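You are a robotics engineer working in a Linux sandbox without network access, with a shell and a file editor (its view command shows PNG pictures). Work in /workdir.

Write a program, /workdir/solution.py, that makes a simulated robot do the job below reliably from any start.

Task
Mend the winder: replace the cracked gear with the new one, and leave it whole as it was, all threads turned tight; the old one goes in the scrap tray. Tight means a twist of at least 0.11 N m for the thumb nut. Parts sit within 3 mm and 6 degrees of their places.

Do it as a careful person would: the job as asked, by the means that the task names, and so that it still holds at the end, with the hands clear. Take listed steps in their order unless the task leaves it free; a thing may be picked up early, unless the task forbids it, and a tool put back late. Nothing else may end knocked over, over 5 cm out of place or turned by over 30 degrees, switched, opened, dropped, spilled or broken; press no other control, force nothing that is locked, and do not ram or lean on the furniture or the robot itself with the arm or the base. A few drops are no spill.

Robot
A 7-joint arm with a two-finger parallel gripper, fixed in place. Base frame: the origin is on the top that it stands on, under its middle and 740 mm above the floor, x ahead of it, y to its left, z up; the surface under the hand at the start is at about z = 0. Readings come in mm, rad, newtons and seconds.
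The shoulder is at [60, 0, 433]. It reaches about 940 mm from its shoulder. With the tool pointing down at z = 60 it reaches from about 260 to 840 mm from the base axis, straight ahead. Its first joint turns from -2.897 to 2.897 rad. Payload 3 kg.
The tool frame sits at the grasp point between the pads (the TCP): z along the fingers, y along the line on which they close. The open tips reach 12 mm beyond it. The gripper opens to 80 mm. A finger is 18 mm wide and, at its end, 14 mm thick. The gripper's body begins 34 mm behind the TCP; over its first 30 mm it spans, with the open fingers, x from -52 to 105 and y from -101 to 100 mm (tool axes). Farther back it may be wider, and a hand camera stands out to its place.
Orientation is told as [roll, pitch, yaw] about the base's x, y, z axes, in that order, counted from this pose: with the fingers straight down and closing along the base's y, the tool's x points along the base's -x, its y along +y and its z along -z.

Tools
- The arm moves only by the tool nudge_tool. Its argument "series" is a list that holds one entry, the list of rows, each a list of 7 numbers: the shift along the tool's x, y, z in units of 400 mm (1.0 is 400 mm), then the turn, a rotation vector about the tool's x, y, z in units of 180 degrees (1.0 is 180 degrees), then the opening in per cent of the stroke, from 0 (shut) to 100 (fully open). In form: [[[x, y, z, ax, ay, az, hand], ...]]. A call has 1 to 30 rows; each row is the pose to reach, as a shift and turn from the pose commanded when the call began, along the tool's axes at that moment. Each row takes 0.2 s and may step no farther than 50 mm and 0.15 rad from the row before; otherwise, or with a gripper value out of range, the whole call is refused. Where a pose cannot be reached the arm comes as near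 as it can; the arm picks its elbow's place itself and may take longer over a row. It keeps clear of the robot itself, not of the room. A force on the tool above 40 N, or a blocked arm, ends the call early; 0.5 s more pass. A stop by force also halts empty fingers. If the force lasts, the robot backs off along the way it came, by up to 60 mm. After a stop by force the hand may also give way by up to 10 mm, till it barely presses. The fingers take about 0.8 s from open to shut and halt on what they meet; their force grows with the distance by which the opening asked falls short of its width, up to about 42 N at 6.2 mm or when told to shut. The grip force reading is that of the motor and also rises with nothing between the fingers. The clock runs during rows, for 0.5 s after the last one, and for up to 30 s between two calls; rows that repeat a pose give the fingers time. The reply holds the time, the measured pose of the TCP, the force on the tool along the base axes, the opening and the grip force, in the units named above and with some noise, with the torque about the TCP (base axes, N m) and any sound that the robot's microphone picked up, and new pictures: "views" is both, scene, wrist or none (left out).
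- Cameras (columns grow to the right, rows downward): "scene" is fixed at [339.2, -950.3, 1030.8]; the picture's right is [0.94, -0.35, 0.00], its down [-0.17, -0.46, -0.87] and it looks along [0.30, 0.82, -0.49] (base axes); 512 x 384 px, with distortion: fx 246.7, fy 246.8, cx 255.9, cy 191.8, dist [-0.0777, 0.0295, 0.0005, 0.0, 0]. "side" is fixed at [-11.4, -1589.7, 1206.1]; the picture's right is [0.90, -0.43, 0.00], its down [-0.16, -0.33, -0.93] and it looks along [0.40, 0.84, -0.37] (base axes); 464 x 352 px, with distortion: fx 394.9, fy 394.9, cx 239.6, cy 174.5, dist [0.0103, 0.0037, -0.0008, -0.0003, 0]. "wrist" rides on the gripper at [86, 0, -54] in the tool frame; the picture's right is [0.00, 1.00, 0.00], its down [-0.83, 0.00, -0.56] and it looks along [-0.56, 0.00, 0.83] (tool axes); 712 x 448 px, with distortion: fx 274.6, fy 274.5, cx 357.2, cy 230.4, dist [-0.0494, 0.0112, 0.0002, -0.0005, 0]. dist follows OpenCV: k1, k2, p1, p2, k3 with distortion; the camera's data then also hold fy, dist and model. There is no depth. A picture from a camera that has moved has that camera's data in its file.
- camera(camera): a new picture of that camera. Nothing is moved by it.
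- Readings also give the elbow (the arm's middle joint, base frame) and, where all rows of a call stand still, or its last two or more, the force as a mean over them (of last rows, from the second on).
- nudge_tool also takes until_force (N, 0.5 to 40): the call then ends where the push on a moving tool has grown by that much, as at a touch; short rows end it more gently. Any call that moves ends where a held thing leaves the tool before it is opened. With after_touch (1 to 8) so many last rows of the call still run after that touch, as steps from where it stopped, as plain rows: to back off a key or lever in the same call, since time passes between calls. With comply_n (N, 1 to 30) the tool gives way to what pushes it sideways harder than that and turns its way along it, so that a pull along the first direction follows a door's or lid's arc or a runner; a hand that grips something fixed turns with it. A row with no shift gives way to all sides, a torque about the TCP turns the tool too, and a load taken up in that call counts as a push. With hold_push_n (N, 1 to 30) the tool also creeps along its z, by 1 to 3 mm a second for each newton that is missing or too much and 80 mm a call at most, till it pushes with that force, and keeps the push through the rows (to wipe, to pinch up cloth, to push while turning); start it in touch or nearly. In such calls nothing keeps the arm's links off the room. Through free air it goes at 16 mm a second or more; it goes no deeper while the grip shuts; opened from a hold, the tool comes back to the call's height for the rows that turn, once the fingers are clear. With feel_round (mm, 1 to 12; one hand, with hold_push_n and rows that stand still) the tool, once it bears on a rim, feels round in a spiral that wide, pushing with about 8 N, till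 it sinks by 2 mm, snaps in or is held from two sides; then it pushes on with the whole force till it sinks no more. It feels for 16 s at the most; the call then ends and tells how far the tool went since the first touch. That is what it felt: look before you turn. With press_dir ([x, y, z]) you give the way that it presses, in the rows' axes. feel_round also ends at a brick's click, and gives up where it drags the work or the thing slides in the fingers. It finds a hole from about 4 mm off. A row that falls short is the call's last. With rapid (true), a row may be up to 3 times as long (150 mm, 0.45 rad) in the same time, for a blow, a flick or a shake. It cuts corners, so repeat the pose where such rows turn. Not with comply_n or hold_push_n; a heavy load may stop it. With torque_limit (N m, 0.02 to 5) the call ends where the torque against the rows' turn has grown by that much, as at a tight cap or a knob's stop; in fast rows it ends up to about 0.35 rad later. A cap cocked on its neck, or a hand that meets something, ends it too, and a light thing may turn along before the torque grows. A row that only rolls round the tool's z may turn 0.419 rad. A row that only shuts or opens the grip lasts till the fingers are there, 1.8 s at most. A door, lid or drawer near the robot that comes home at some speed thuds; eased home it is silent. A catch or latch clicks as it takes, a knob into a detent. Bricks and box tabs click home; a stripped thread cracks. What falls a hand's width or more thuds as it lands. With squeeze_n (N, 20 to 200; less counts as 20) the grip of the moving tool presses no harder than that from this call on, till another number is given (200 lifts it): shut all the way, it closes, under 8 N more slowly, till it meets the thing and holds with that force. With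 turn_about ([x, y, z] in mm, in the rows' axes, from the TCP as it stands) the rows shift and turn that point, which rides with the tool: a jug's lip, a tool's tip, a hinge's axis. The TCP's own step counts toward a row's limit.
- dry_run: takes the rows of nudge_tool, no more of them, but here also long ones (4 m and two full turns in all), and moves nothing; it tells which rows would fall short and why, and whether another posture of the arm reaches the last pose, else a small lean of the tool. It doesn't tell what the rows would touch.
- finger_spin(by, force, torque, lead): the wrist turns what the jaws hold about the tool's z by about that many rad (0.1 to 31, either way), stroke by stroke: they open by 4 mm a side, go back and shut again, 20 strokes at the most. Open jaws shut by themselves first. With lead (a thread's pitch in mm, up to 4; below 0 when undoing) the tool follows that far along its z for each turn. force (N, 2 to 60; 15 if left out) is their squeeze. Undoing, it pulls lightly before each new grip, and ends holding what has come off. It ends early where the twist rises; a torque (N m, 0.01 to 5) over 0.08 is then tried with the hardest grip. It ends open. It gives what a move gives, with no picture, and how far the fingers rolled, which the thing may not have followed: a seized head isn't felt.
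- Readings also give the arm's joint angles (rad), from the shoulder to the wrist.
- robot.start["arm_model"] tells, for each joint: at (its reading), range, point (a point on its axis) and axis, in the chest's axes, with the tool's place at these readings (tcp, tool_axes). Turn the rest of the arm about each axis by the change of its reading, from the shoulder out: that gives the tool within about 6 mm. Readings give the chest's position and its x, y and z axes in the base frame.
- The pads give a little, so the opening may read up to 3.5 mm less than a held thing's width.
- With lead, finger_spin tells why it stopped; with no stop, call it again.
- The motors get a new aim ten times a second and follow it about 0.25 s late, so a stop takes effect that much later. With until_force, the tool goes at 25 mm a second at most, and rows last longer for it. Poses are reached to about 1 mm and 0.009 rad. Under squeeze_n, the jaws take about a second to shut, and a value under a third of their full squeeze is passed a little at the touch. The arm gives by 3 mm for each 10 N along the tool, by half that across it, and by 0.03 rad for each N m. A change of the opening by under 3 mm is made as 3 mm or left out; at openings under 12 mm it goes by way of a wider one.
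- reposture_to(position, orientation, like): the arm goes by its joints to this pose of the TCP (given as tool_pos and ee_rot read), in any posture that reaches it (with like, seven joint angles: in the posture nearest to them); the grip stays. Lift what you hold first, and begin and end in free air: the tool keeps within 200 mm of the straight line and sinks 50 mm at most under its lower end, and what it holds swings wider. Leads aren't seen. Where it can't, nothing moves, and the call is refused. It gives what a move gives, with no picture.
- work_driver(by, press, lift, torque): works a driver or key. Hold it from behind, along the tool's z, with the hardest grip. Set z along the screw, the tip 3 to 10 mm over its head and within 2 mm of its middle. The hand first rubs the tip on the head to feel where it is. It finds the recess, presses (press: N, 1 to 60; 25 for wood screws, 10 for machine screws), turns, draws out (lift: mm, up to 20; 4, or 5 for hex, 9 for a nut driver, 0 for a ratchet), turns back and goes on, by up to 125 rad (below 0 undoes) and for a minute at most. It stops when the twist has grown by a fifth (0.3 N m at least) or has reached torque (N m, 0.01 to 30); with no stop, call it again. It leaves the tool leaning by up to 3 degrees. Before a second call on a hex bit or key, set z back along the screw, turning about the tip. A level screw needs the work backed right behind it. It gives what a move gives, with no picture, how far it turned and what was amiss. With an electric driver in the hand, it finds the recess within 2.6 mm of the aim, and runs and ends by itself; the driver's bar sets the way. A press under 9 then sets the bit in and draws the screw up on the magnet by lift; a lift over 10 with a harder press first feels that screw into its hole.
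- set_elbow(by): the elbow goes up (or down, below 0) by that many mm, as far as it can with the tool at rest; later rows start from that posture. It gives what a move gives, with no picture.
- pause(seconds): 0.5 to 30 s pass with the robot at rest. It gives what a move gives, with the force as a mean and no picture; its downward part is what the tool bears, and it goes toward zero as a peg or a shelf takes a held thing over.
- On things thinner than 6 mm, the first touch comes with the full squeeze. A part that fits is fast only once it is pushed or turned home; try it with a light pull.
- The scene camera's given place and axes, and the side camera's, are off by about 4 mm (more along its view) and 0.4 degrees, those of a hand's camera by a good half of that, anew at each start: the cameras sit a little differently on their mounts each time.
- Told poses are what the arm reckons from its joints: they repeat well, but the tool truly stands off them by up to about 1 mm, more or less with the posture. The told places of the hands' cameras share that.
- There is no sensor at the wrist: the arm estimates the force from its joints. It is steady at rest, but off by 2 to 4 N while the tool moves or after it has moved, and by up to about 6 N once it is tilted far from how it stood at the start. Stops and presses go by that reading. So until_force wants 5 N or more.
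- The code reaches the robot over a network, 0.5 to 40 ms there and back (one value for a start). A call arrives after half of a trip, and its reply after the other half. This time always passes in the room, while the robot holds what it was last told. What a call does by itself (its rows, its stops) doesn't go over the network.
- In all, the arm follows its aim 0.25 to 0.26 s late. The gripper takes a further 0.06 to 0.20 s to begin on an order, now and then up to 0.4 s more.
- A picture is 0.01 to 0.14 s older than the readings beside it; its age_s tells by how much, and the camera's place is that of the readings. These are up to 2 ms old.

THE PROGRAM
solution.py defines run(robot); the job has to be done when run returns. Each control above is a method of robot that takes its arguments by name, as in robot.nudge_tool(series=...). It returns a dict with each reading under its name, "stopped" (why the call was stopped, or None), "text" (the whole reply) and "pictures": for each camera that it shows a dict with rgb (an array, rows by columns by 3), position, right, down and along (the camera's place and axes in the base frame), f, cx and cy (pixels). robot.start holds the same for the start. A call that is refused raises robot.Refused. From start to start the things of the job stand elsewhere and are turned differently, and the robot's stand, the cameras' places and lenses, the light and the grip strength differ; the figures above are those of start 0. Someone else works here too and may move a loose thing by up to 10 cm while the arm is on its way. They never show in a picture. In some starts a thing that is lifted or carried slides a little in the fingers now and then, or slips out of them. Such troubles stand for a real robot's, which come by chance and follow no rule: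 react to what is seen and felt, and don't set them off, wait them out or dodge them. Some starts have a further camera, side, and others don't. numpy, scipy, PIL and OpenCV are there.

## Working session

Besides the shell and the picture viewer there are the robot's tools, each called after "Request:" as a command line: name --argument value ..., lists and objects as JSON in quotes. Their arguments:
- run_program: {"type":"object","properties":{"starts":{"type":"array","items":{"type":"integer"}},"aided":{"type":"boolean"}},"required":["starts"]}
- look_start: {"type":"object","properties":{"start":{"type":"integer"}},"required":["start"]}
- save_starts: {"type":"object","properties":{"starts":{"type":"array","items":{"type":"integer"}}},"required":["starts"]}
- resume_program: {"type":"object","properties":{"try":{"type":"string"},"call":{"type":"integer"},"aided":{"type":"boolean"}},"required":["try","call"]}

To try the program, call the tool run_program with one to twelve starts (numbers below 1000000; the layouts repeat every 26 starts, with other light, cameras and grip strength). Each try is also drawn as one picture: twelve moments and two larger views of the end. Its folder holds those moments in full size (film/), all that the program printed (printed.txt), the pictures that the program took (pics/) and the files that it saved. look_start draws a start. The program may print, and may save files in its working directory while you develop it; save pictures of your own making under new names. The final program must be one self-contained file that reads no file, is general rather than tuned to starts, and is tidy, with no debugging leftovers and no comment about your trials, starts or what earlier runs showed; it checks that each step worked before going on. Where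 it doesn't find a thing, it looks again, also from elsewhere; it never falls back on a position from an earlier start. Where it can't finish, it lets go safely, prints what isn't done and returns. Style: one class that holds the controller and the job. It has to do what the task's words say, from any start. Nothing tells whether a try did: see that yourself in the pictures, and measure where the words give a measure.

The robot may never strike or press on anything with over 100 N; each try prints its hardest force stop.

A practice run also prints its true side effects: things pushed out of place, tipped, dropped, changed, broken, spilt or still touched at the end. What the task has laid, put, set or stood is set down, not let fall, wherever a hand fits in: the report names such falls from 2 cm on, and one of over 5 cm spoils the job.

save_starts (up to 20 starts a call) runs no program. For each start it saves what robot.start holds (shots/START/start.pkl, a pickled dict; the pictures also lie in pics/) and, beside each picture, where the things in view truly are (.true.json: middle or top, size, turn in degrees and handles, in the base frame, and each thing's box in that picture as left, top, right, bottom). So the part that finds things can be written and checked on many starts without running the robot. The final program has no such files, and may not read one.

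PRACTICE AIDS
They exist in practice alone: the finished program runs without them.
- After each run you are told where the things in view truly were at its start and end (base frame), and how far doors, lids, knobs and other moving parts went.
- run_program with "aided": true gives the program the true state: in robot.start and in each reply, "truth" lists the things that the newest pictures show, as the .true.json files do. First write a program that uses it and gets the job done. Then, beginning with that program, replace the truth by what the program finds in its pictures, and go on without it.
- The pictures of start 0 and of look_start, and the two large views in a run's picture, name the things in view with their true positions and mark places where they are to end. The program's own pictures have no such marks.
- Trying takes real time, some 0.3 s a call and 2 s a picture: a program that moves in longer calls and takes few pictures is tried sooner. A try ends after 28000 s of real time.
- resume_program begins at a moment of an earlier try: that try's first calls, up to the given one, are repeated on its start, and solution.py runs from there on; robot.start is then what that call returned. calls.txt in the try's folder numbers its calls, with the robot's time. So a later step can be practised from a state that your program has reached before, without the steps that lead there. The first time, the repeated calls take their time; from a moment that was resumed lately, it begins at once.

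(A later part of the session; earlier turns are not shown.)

```bash
cd /workdir && wc -l src/*.py && cat src/d_job.py
```

```text
  223 src/a_head.py
  351 src/b_vis.py
  226 src/c_robot.py
  924 src/d_job.py
 1724 total
class WinderMender:
    """Drives the arm, keeps track of the things on the table and does the job."""

    def __init__(self, robot):
        self.robot = robot
        self.mount = np.eye(4)
        self.light = table_colour(robot.start['pictures']['wrist']['rgb'])
        self.opening = 80.0
        self.held = None
        self.held_width = None
        self.in_hand = None
        self.lost = None
        self.stuck = False
        self.blocked = []
        self.things = known_things()
        self.seats = {}
        self.heading = None
        self.table = np.zeros(MAP_POINTS.shape[:2], bool)
        self.clutter = np.zeros(MAP_POINTS.shape[:2], np.float32)
        self.take_reading(robot.start)

    # Moving

    def take_reading(self, reply):
        self.reply = reply
        self.tool = pose(reply['tool_pos'], Rotation.from_euler('xyz', reply['ee_rot']).as_matrix() @ DOWN)
        if self.held:
            self.things[self.held].pose = self.tool @ self.in_hand
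            if reply['finger_gap'] < 0.45 * self.held_width:
                self.lost, self.held = self.held, None
                raise Trouble(f'the {self.lost} slipped out of the fingers')

    def row(self, offset=np.eye(4)):
        """A row for a pose that is given in the tool's frame."""
        spin = Rotation.from_matrix(offset[:3, :3]).as_rotvec()
        return [float(value) for value in (*offset[:3, 3] / 400, *spin / np.pi, self.opening / 0.8)]

    def send(self, rows, **options):
        """Runs rows and tells whether they were stopped."""
        self.take_reading(self.robot.nudge_tool(series=[rows], **options))
        return bool(self.reply['stopped'])

    def follow(self, poses, **options):
        """Goes through poses and tells whether it was stopped or fell short on the way."""
        for first in range(0, len(poses), 20):
            back, leg = np.linalg.inv(self.tool), poses[first:first + 20]
            if self.send([self.row(back @ target) for target in leg], **options):
                return True
            distance, angle = apart(self.tool, leg[-1])
            if distance > 10 or angle > 0.06:
                return True
        return False

    def move(self, target, step=30, **options):
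        """Goes straight to a pose and tells whether it was stopped on the way."""
        distance, angle = apart(self.tool, target)
        count = int(max(distance / step, angle / 0.13)) + 1
        spin = Rotation.from_matrix(target[:3, :3] @ self.tool[:3, :3].T).as_rotvec()
        return self.follow([pose(self.tool[:3, 3] + share * (target[:3, 3] - self.tool[:3, 3]),
                                 turn(share * spin) @ self.tool[:3, :3])
                            for share in np.arange(1, count + 1) / count], **options)

    def rise(self, height, step=20, **options):
        return self.move(raised(self.tool, height), step, **options)

    def route(self, target):
        """A way to a pose round the robot and over all that stands between, bowed to keep low and over bare table."""
        heights, room, underside = self.relief(), self.room(), self.underside()
        start, end = to_polar(self.tool), to_polar(target)
        scale = np.array([1, (start[0] + end[0]) / 2, 1, 100, 100, 100])
        chord = (end - start) * scale
        shares = np.linspace(0, 1, int(np.linalg.norm(chord) / 7) + 2)
        along, routes = shares * np.linalg.norm(np.delete(chord, 2)), []
        for bow in (0, -0.1, 0.1, -0.2, 0.2, -0.35, 0.35):
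            aside = np.array([chord[1], -chord[0], 0, 0, 0, 0]) * bow
            path = start + (np.outer(shares, chord) + np.outer(np.sin(np.pi * shares), aside)) / scale
            poses = [from_polar(point) for point in path]
            least = path[:, 2] + [lack_of_height(heights, tool, underside) for tool in poses]
            kept = [0, -1] if self.held else slice(None)
            least[kept] = np.maximum(least, path[:, 2])[kept]
            path[:, 2] = (least - 1.2 * np.maximum(np.abs(along[:, None] - along) - 15, 0)).max(1)
            cost = 0.02 * np.maximum(path[:, 0] - max(start[0], end[0], 680), 0)
            cost += [0.02 * cramp(from_polar(point)) for point in path]
            if self.held:
                cost += 0.03 * np.maximum(70 - read_map(room, np.array(poses)[:, :3, 3]), 0)
            path = np.vstack([start, path])
            routes.append((np.linalg.norm(np.diff(path, axis=0) * scale, axis=1) @ (1 + cost), path))
        return min(routes, key=itemgetter(0))[1]

    def travel(self, target):
        path = paced(self.route(target), 18 if self.held else 35)
        self.stuck = True
        for leg in np.array_split(path, int(np.ptp(path[:, 1]) / 0.8) + 1):
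            if self.follow([from_polar(point) for point in leg]):
                raise Trouble('the arm did not get through')
            self.raise_elbow()
        if self.move(target, 15, until_force=12):
            raise Trouble('the arm did not get there')
        self.stuck = False

    def free_arm(self):
        """Takes the arm back to an easy posture; by its joints, if its wrist or shoulder has turned over."""
        bearing = float(bearing_of(self.tool[:3, 3]))
        if np.abs(self.reply['joint angles'])[[2, 4]].max() > 1.2:
            self.rise(max(SURVEY_HEIGHT - self.tool[2, 3], 0))
            self.take_reading(self.robot.reposture_to(position=point_at(450, bearing, SURVEY_HEIGHT).tolist(),
                                                      orientation=[0, 0, bearing], like=[bearing, 0, 0, 2.2, 0, 1, 0]))
        self.travel(self.clear_of_all(hand_pose(point_at(450, bearing, 150), bearing)))

    def raise_elbow(self):
        """The elbow drifts aside as the arm swings round; this brings it back over the arm."""
        aside = turn([0, 0, -bearing_of(self.tool[:3, 3])])[1] @ (self.reply['elbow'] - point_at(0, 0, 0))
        if abs(aside) > 55 and not cramp(self.tool):
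            self.take_reading(self.robot.set_elbow(by=100))

    def grip(self, opening):
        self.opening = opening
        self.send([self.row()] * 2)

    def can_reach(self, *targets):
        if not all(map(is_over_table, targets)):
            return False
        ends = [to_polar(target) for target in (self.tool, *targets)]
        path = np.concatenate([np.linspace(start, end, 6)[1:] for start, end in zip(ends, ends[1:])])
        rows = np.array([self.row(np.linalg.inv(self.tool) @ from_polar(point)) for point in path])
        for before, spin in zip(rows[:, 3:6], rows[1:, 3:6]):
            if np.linalg.norm(spin - before) > 1:  # Past half a turn: keep on the same way round.
                spin *= 1 - 2 / np.linalg.norm(spin)
        return not self.robot.dry_run(series=[rows.tolist()]).get('would fall short')

    # The map

    def placed(self, *left_out):
        return [thing for name, thing in self.things.items() if thing.pose is not None and name not in left_out]

    def relief(self, *left_out):
        """The heights of all that stands on the table, widened by a margin."""
        heights = height_map(self.placed(self.held, *left_out) + [STAND])
        return widened(np.maximum(heights, self.clutter), 8)

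    def room(self, *left_out):
        """For each place on the table, how far it is to the next thing or edge."""
        return distance_to(~self.table | (height_map(self.placed(self.held, *left_out) + [STAND]) > 0))

    def underside(self):
        """The low points of the hand and its load, in the tool's frame."""
        points = [hand_points(self.reply['finger_gap'])]
        if self.held:
            corners = corners_of(Record(shape=self.things[self.held].shape, pose=np.eye(4)))
            points += [apply(self.in_hand, corners * [share, share, 1]) for share in (0.3, 0.65, 1)]
        return np.concatenate(points)

    def clear_of_all(self, tool):
        """A pose of the hand, moved out and up till the arm has room."""
        tool = eased(tool)
        return raised(tool, max(lack_of_height(self.relief(), tool, self.underside()), 0))

    def chart_table(self, views):
        """Marks the table's free top; what else stands on it counts as tall if it is broad, but not over the winder."""
        seen, free = np.zeros_like(self.table), np.zeros_like(self.table)
        for view in views:
            pixels = project(view, MAP_POINTS)
            plain = sample((~hidden(view, self.placed() + [STAND])).astype(np.float32), pixels, 0) > 0.99
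            free |= plain & (sample(likeness(view, STUFF['table']), pixels, 0) > 0.35)
            seen |= plain
        to_known = distance_to(height_map(self.placed('leaflet') + [STAND]) > 0)
        free = cv2.medianBlur((free | (to_known == 0) | ~seen & (to_known < 80)).astype(np.uint8), 5)
        labels = cv2.connectedComponents(free)[1]
        self.table = labels == read_map(labels, self.things['winder'].pose[:3, 3])
        span = cv2.fillConvexPoly(np.zeros_like(free), cv2.convexHull(cv2.findNonZero(self.table.astype(np.uint8))), 1)
        depth = distance_to(self.table | ~seen) * span
        walls = np.minimum(5 * widened(depth, 90), 280) * (widened(depth, 16) > 0)
        funnel = 2.5 * np.maximum(distance_to(height_map([self.things['winder']]) > 0) - 40, 0)
        self.clutter = np.minimum(walls, funnel)

    def find_leaflet(self, views):
        """The broadest thing on the chart is likely the leaflet; its true shape leaves the arm more room."""
        leaflet, broad = self.things['leaflet'], distance_to(self.clutter < 100)
        views = views + [self.overview(MAP_POINTS[np.unravel_index(broad.argmax(), broad.shape)])]
        results = [fit(views, leaflet.shape, peak.pose, self.placed(), ROUGH, WIDE)
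                   for view in views
                   for peak in sweep(view, leaflet_marks(), view.camera[:3, 3], 600, np.arange(120) * np.pi / 60)
                   if not read_map(self.table, apply(peak.pose, [(x, -70, 0) for x in (-150, 0, 150)])).any()]
        results = [result for result in results if result.match >= FOUND and result.found > 180]
        if results:
            leaflet.pose = max(results, key=lambda result: result.match * result.found).pose
        self.chart_table(views)

    # Seeing

    def look(self):
        self.send([self.row()], views='wrist')
        fingers = Record(shape=finger_shape(self.reply['finger_gap']), pose=self.tool)
        return make_view(self.reply['pictures']['wrist'], self.mount, self.light, [fingers, STAND])

    def look_from(self, tool):
        self.travel(self.clear_of_all(tool))
        return self.look()

    def overview(self, point, height=SURVEY_HEIGHT):
        """Looks steeply down on a point."""
        radius, bearing = np.clip(radius_of(point) + 20, 300, 680), np.clip(bearing_of(point), -1.7, 1.7)
        lean = np.interp(radius, (300, 680), (-0.55, -0.15))
        return self.look_from(hand_pose(point_at(radius, bearing, height), bearing, lean))

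    def overviews(self):
        """Views of the whole table, the nearest first."""
        points = [point_at(radius, bearing, 0) for radius, count in ((330, 4), (640, 5))
                  for bearing in np.linspace(-1.35, 1.35, count)]
        while points:
            nearest = np.argmin([np.linalg.norm(point[:2] - self.tool[:2, 3]) for point in points])
            yield self.overview(points.pop(nearest))

    def measure(self, name, views, spread=None, guess=None):
        """Fits a thing to pictures, from a guess and from the poses that are easily taken for it."""
        thing, others = self.things[name], self.placed(name)
        guess = thing.pose if guess is None else guess
        guesses, spread = [guess], spread or (RESTING if tilt_of(guess) < 0.03 or self.has_fallen(name) else LOOSE)
        if name == 'crank' and name != self.held and self.on_axle(name, guess):
            seat = upright(self.seats[name][:3, 3], yaw_of(guess))
            guesses, spread = [seat @ tipped(angle) for angle in (0.07, 0.25, 0.43, 0.6)], LOOSE
        elif name == 'bobbin' and tilt_of(guess) < 0.2:
            spread = (*spread[:5], 1e-4)
        elif name.endswith('gear'):
            blank = blank_shape(thing.shape[0].stuff)
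            guesses.append(fit(views, blank, guess, others, (*spread[:3], 0.004, 0.004, 1e-4), WIDE[:4]).pose)
        if name in RIPPLE:
            guesses += [each @ upright((0, 0, 0), RIPPLE[name] / 2) for each in guesses]
        results = [fit(views, thing.shape, start, others, spread) for start in guesses]
        if best_of(results).match < 0.72:
            guesses = guess, best_of(results).pose
            results += [fit(views, thing.shape, start, others, spread, WIDE) for start in guesses]
        return max(results, key=lambda result: result.match + 0.03 * (result is results[0]))

    def on_axle(self, name, place):
        if name not in self.seats:
            return False
        offset = (place - self.seats[name])[:3, 3]
        return np.linalg.norm(offset[:2]) < 5 and offset[2] > -4

    def square_up(self, view):
        """The new gear's teeth tell its yaw but for whole teeth; the square on its hub tells those."""
        gear = self.things['new gear']
        around = self.placed('new gear') + [Record(shape=gear.shape[:2], pose=gear.pose)]
        square = [solid('steel', gear.shape[2].points), gear.shape[3]]
        poses = [gear.pose @ upright((0, 0, 0), teeth * np.pi / 20) for teeth in range(-5, 5)]
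        spread = (0.3, 0.3, 0.3, 0.001, 0.001, 0.001)
        gear.pose = max(poses, key=lambda guess: fit([view], square, guess, around, spread, (2, 2)).match)

    def seek(self, name, view, middle, radius):
        """Searches a picture for a thing that stands on the table."""
        thing = self.things[name]
        turns = {'tray': 48, 'crank': 36, 'winder': 72, 'nut': 2}.get(name, 1)
        yaws = np.arange(turns) * 2 * np.pi / thing.symmetry / turns
        return best_of(self.measure(name, [view], RESTING, peak.pose)
                       for peak in sweep(view, top_view(thing.shape), middle, radius, yaws))

    def locate(self, name):
        """Measures a thing where it was last, or else searches for it; tells whether it was still there."""
        result = self.measure(name, [self.look()])
        if result.match < FOUND:
            self.search(name)
            return False
        self.things[name].pose = result.pose
        return True

    def search(self, name):
        """Looks for a thing round its last place, then farther out, then all over the table."""
        place = self.things[name].pose[:3, 3]
        self.rise(max(180 - self.tool[2, 3], 0))
        if self.examine(name, place, 130) or self.examine(name, place, 260):
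            return
        for view in self.overviews():
            glimpse = self.seek(name, view, view.camera[:3, 3], 450)
            if glimpse.match > 0.6 * FOUND and self.examine(name, glimpse.pose[:3, 3], 80):
                return
< truncated lines 283-614 >
...lf.plan_slide(name)
            self.grip(0)
            self.travel(raised(touch, 45))
            self.locate(name)
            if np.linalg.norm(gear.pose[:3, 3] - centre) > 6:
                continue
            self.move(raised(touch, 6), 8, until_force=8)
            self.move(raised(touch, -6), 0.7, until_force=6)
            start = self.tool
            self.move(pose(way) @ start, 4, hold_push_n=6, press_dir=self.down())
            gear.pose = pose([*(self.tool - start)[:2, 3], 0]) @ gear.pose
            self.rise(60)
        raise Trouble(f'the {name} could not be drawn nearer')

    def plan_slide(self, name):
        """The hand's pose on the gear's face, and the shortest clear way from there to within reach."""
        centre, room, heights = self.things[name].pose[:3, 3], self.room(name), self.relief()
        bearing, plans = bearing_of(centre), []
        for angle in bearing + np.pi + np.linspace(-1.2, 1.2, 25):
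            direction = np.array([np.cos(angle), np.sin(angle), 0])
            steps = np.arange(10, 260, 5)[:, None] * direction
            steps = steps[:np.argmax(np.append(radius_of(centre + steps) < REACH - 14, True)) + 1]
            tight = max(72 - read_map(room, centre + steps).min(), 0)
            for swing, lean in product((0, -0.5, 0.5, -1, 1), (0.2, 0.35, 0.5)):
                touch = hand_pose(centre + 44 * direction + [0, 0, 24 + 8 * lean], bearing + swing, lean)
                worst = max(effort(heights, pose(step) @ touch, HAND_UNDERSIDE) for step in (np.zeros(3), *steps[::-6]))
                plans.append((len(steps) + 5 * (tight + worst), touch, steps[-1]))
        for _, touch, way in sorted(plans, key=itemgetter(0))[:60]:
            if self.can_reach(raised(touch, 45), raised(touch, -6)):
                return touch, way
        raise Trouble(f'the {name} is out of reach')

    # Fitting parts

    def align(self, name):
        """Brings the load to just over its axle and returns the pose in which it is to sit."""
        thing = self.things[name]
        goal, view = self.carry(self.places_on_axle(name), thing.entry + 8)
        if self.is_askew():
            raise Trouble(f'the {name} has shifted in the fingers')
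        if name == 'crank':
            gear = self.things['new gear']
            gear.pose = self.measure('new gear', [view]).pose
            goal = goal @ upright((0, 0, 0), wrap(yaw_of(gear.pose) - yaw_of(goal), np.pi / 2))
        self.bring(raised(goal, thing.entry + 3))
        return goal

    def down(self):
        """The way straight down, in the tool's axes."""
        return [float(share) for share in -self.tool[2, :3]]

    def feel_in(self, name, goal, attempt):
        """Works a part past what it rests on: the end of its axle, the gear's teeth or the corners of its hub."""
        height, yaw = self.things[name].pose[2, 3], yaw_of(self.things[name].pose)
        if name == 'crank':
            self.rise(5)
            self.bring(upright([*goal[:2, 3], height + 5], yaw_of(goal)) @ pose(turn([0, 0, 2.1 * attempt])[0]))
        elif name == 'bobbin' and height - goal[2, 3] < 15:
            self.rise(5)
            self.bring(upright([*goal[:2, 3], height + 5], yaw + 2 * np.pi / PINION_TEETH / 3))
        else:
            self.send([self.row()] * 2, hold_push_n=6, press_dir=self.down(), feel_round=3)

    def slide_on(self, name):
        """Lowers the load onto its axle and lets go of it; the crank is not pressed, or it would tip."""
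        thing, goal = self.things[name], self.align(name)
        for attempt in range(4):
            height = thing.pose[2, 3] - goal[2, 3]
            self.rise(-height + (0.3 if name == 'crank' else -1.5), 1.5, until_force=7)
            self.measure_load()
            if self.is_seated(name, 1.5):
                break
            self.feel_in(name, goal, attempt)
        else:
            self.lift_out(name)
            if name == 'crank':
                self.square_up(self.look_from(self.tool @ pose([0, 45, 0])))
            raise Trouble(f'the {name} does not go onto its axle')
        self.let_go()
        self.locate(name)
        if not (tilt_of(thing.pose) < 0.28 if name == 'crank' else self.is_seated(name, 2)):
            raise Trouble(f'the {name} does not sit right')

    def is_seated(self, name, tolerance, tilt=0.1):
        place = self.things[name].pose
        offset = place[:3, 3] - self.seats[name][:3, 3]
        return abs(offset[2]) < tolerance and np.linalg.norm(offset[:2]) < 3.5 and tilt_of(place) < tilt

    # The nut

    def reach_nut(self, side):
        """Puts the open fingers round the nut on its stud, with the camera to one side of the bobbin."""
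        nut, heading = self.things['nut'], self.heading + side * SWING
        self.grip(nut.width + 11)
        self.travel(hand_pose(apply(nut.pose, nut.grasp) + [0, 0, 30], heading))
        self.locate('nut')
        if self.move(hand_pose(apply(nut.pose, nut.grasp), heading), 4, until_force=8):
            raise Trouble('the fingers did not get round the nut')
        self.locate('nut')
        nut.pose = upright(nut.pose[:3, 3], yaw_of(nut.pose))

    def swing_to(self, side):
        """The turn about the tool's axis that takes the hand to one side of the bobbin."""
        return wrap(heading_of(self.tool) - self.heading - side * SWING)

    def rolling(self, angle, step, lead=0.0):
        """Rows that turn the hand about its own axis and leave its aim where it is, but for a thread's lead."""
        count = int(abs(angle) / step) + 1
        return [self.row(upright((0, 0, lead * share / (2 * np.pi)), share))
                for share in angle * np.arange(1, count + 1) / count]

    def regrip_nut(self, side, squeeze=FULL_SQUEEZE):
        """Takes the nut afresh, by the pair of flats that lies nearest to one end of the stroke."""
        nut, angle = self.things['nut'], self.swing_to(0.8 * side)
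        angle += wrap(heading_of(self.tool) - angle - yaw_of(nut.pose) - np.pi / 8, 2 * np.pi / nut.symmetry)
        self.opening = nut.width + 11
        rows = [self.row()] + self.rolling(angle, 0.4) + [self.row(upright((0, 0, 0), angle))]
        self.opening = 0
        self.send(rows + [self.row(upright((0, 0, 0), angle))], squeeze_n=squeeze)
        if abs(self.reply['finger_gap'] - nut.width) > 4:
            raise Trouble('the fingers missed the nut')

    def turn_nut(self, angle, step, **options):
        """Turns the gripped nut along its thread, tighter if angle is positive; tells whether it was stopped."""
        nut, before = self.things['nut'], self.tool
        stopped = self.send(self.rolling(angle, step, PITCH), **options)
        if not self.held:
            turned = yaw_of(np.linalg.inv(before) @ self.tool)
            nut.pose = nut.pose @ upright((0, 0, -PITCH * turned / (2 * np.pi)), -turned)
        return stopped

    def nut_is_free(self):
        """Pulls lightly at the nut; if it stays, the hand goes back."""
        height = self.tool[2, 3]
        self.send([self.row(pose([0, 0, -3.5]))] * 2)
        if self.tool[2, 3] - height > 1.6:
            return True
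        self.send([self.row(pose([0, 0, 3.5]))])
        return False

    def unscrew_nut(self):
        nut = self.things['nut']
        self.reach_nut(-1)
        for _ in range(MOST_STROKES):
            self.regrip_nut(-1)
            self.turn_nut(self.swing_to(1), 0.4)
            if nut.pose[2, 3] - self.seats['nut'][2, 3] > nut.entry / 2 and self.nut_is_free():
                nut.pose = raised(nut.pose, 3)
                self.take_hold('nut')
                return self.lift_out('nut')
        raise Trouble('the nut does not come off')

    def start_nut(self):
        """Sets the held nut on its stud and turns it till the thread has caught."""
        nut, goal = self.things['nut'], self.align('nut')
        for attempt in range(4):
            self.bring(raised(goal, nut.entry - 6), 1, until_force=6)
            if attempt:
                self.feel_in('nut', goal, attempt)
            self.turn_nut(self.swing_to(-1), 0.13, torque_limit=2 * TIGHT)
            if not self.nut_is_free():
                self.held = None
                return
            self.bring(raised(goal, nut.entry + 2))
        raise Trouble('the thread does not catch')

    def measure_nut(self):
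        """Lets go of the nut on its stud, and measures it from beside the bobbin."""
        self.grip(self.things['nut'].width + 11)
        self.send(self.rolling(self.swing_to(1), 0.3))
        self.locate('nut')

    def pull_tight(self):
        """Turns the hand a little farther; the twist is read only roughly, so the nut must also be seen to stay."""
        nut = self.things['nut']
        yaw = yaw_of(nut.pose)
        self.regrip_nut(1, FIRM_SQUEEZE)
        slack = self.reply['ft_torque'][2]
        self.turn_nut(0.17, 0.03)
        twist = self.reply['ft_torque'][2] - slack
        self.measure_nut()
        if twist < TIGHT or abs(wrap(yaw - yaw_of(nut.pose), 2 * np.pi / nut.symmetry)) > 0.06:
            return False
        print(f'The nut holds a twist of {twist:.2f} N m.')
        return True

    def tighten_nut(self):
        """Runs the nut down its stud in a light grip, which would slip before it harmed the thread."""
        self.reach_nut(1)
        for _ in range(MOST_STROKES):
            self.regrip_nut(1, LIGHT_SQUEEZE)
            if self.turn_nut(self.swing_to(-1), 0.2, torque_limit=TIGHT):
                self.measure_nut()
                if self.is_seated('nut', 1.5) and self.pull_tight():
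                    return self.rise(60)
        raise Trouble('the nut does not get tight')

    # The job

    def put_aside(self, name):
        """Sets a part down on a clear patch: upright if the hand can lean that far, or else as it hangs."""
        if name == 'nut' and self.is_fitted(name):
            self.unscrew_nut()
        elif self.held != name:
            goals = self.free_places(name)
            if apart(self.things[name].pose, goals[0])[0] < 50:
                return
            self.pick(name, goals)
        goals = self.free_places(name)
        if tilt_of(DOWN @ self.in_hand[:3, :3]) > 0.7 or not is_over_table(goals[0] @ np.linalg.inv(self.in_hand)):
            goals = self.free_places(name, pose(axes=DOWN @ self.in_hand[:3, :3]))
        self.set_down(self.carry(goals, 32)[0])

    def scrap(self, name):
        if self.held != name:
            self.pick(name, self.places_in_tray())
        goal, view = self.carry(self.places_in_tray(), 32)
        tray, result = self.things['tray'], self.measure('tray', [view], RESTING)
        shift = (result.pose - tray.pose)[:3, 3] * [1, 1, 0]
        if result.match < 0.6 * FOUND or np.linalg.norm(shift) > 15:
            self.search('tray')
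            raise Trouble('the tray was not in its place')
        tray.pose, goal = pose(shift) @ tray.pose, pose(shift) @ goal
        self.bring(raised(goal, 32), until_force=8)
        self.set_down(goal)

    def refit(self, name):
        if self.held != name:
            self.pick(name, self.places_on_axle(name))
        self.slide_on(name)

    def screw_on(self, name):
        if not self.is_fitted(name):
            for other in ('bobbin', 'crank'):
                if not self.is_fitted(other):
                    self.refit(other)
            if self.held != name:
                self.pick(name, self.places_on_axle(name))
            self.start_nut()
        self.tighten_nut()

    def check_tray(self, name):
        """Scraps the old gear anew unless it is seen to lie in the tray."""
        tray, gear = self.things['tray'], self.things[name]
        if not self.held:
            self.overview(tray.pose[:3, 3], 260)
            self.locate(name)
        if self.held or np.abs((np.linalg.inv(tray.pose) @ gear.pose)[:2, 3]).max() > 25:
            self.scrap(name)

    def inspect(self):
        """Checks from two sides that every part of the winder sits in its place."""
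        above = apply(self.things['plate'].pose, [-20, 0, 170])
        views = [self.look_from(hand_pose(above, self.heading + swing)) for swing in (-0.8, 0.8)]
        for name in ('new gear', 'bobbin', 'crank', 'nut'):
            result = self.measure(name, views, LOOSE)
            self.things[name].pose = result.pose
            if result.match < FOUND or not self.is_seated(name, 3, 0.13):
                raise Trouble(f'the {name} is not in its place')

    def steps(self):
        return [('find the things', self.survey), ('measure the winder', self.study_winder),
                ('take the nut off', self.put_aside, 'nut'), ('take the crank off', self.put_aside, 'crank'),
                ('take the bobbin off', self.put_aside, 'bobbin'), ('scrap the old gear', self.scrap, 'cracked gear'),
                ('fit the new gear', self.refit, 'new gear'), ('fit the bobbin', self.refit, 'bobbin'),
                ('fit the crank', self.refit, 'crank'), ('screw the nut on', self.screw_on, 'nut'),
                ('check the tray', self.check_tray, 'cracked gear'), ('check the winder', self.inspect)]

    def attempt(self, step, *arguments):
        """Does a step, again if there is trouble, and tells whether it worked."""
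        for _ in range(ATTEMPTS):
            try:
                self.recover()
                step(*arguments)
                return True
            except (Trouble, self.robot.Refused) as trouble:
                print(f'Trouble: {trouble}.')
        return False

    def recover(self):
        """Frees a cramped arm, finds a part that has slipped out of the fingers and stands up what has fallen."""
        if not self.held and not self.opening:  # Empty fingers may have shut on an axle.
            self.grip(self.reply['finger_gap'] + 14)
            self.rise(40, 5, until_force=12)
        if self.stuck:
            self.free_arm()
        if self.held and self.is_askew():
            self.put_aside(self.held)
        if self.lost:
            self.search(self.lost)
            self.lost = None
        for name in self.seats:
            if not self.held and self.has_fallen(name):
                self.stand_up(name)

    def withdraw(self):
        """Sets down what is held, if need be where it is, and takes the hand clear."""
        with suppress(Trouble, self.robot.Refused):
            if self.held:
                self.put_aside(self.held)
        with suppress(Trouble, self.robot.Refused):
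            if self.held:
                self.rise(-self.tool[2, 3], 3, until_force=6)
        self.held = None
        self.grip(min(self.reply['finger_gap'] + 12, 80))
        self.rise(max(250 - self.tool[2, 3], 0))

    def mend(self):
        steps = self.steps()
        while steps and self.attempt(*steps[0][1:]):
            steps.pop(0)
        self.withdraw()
        print('Not done: ' + ', '.join(step[0] for step in steps) + '.' if steps else 'The winder is mended.')


def run(robot):
    WinderMender(robot).mend()
```

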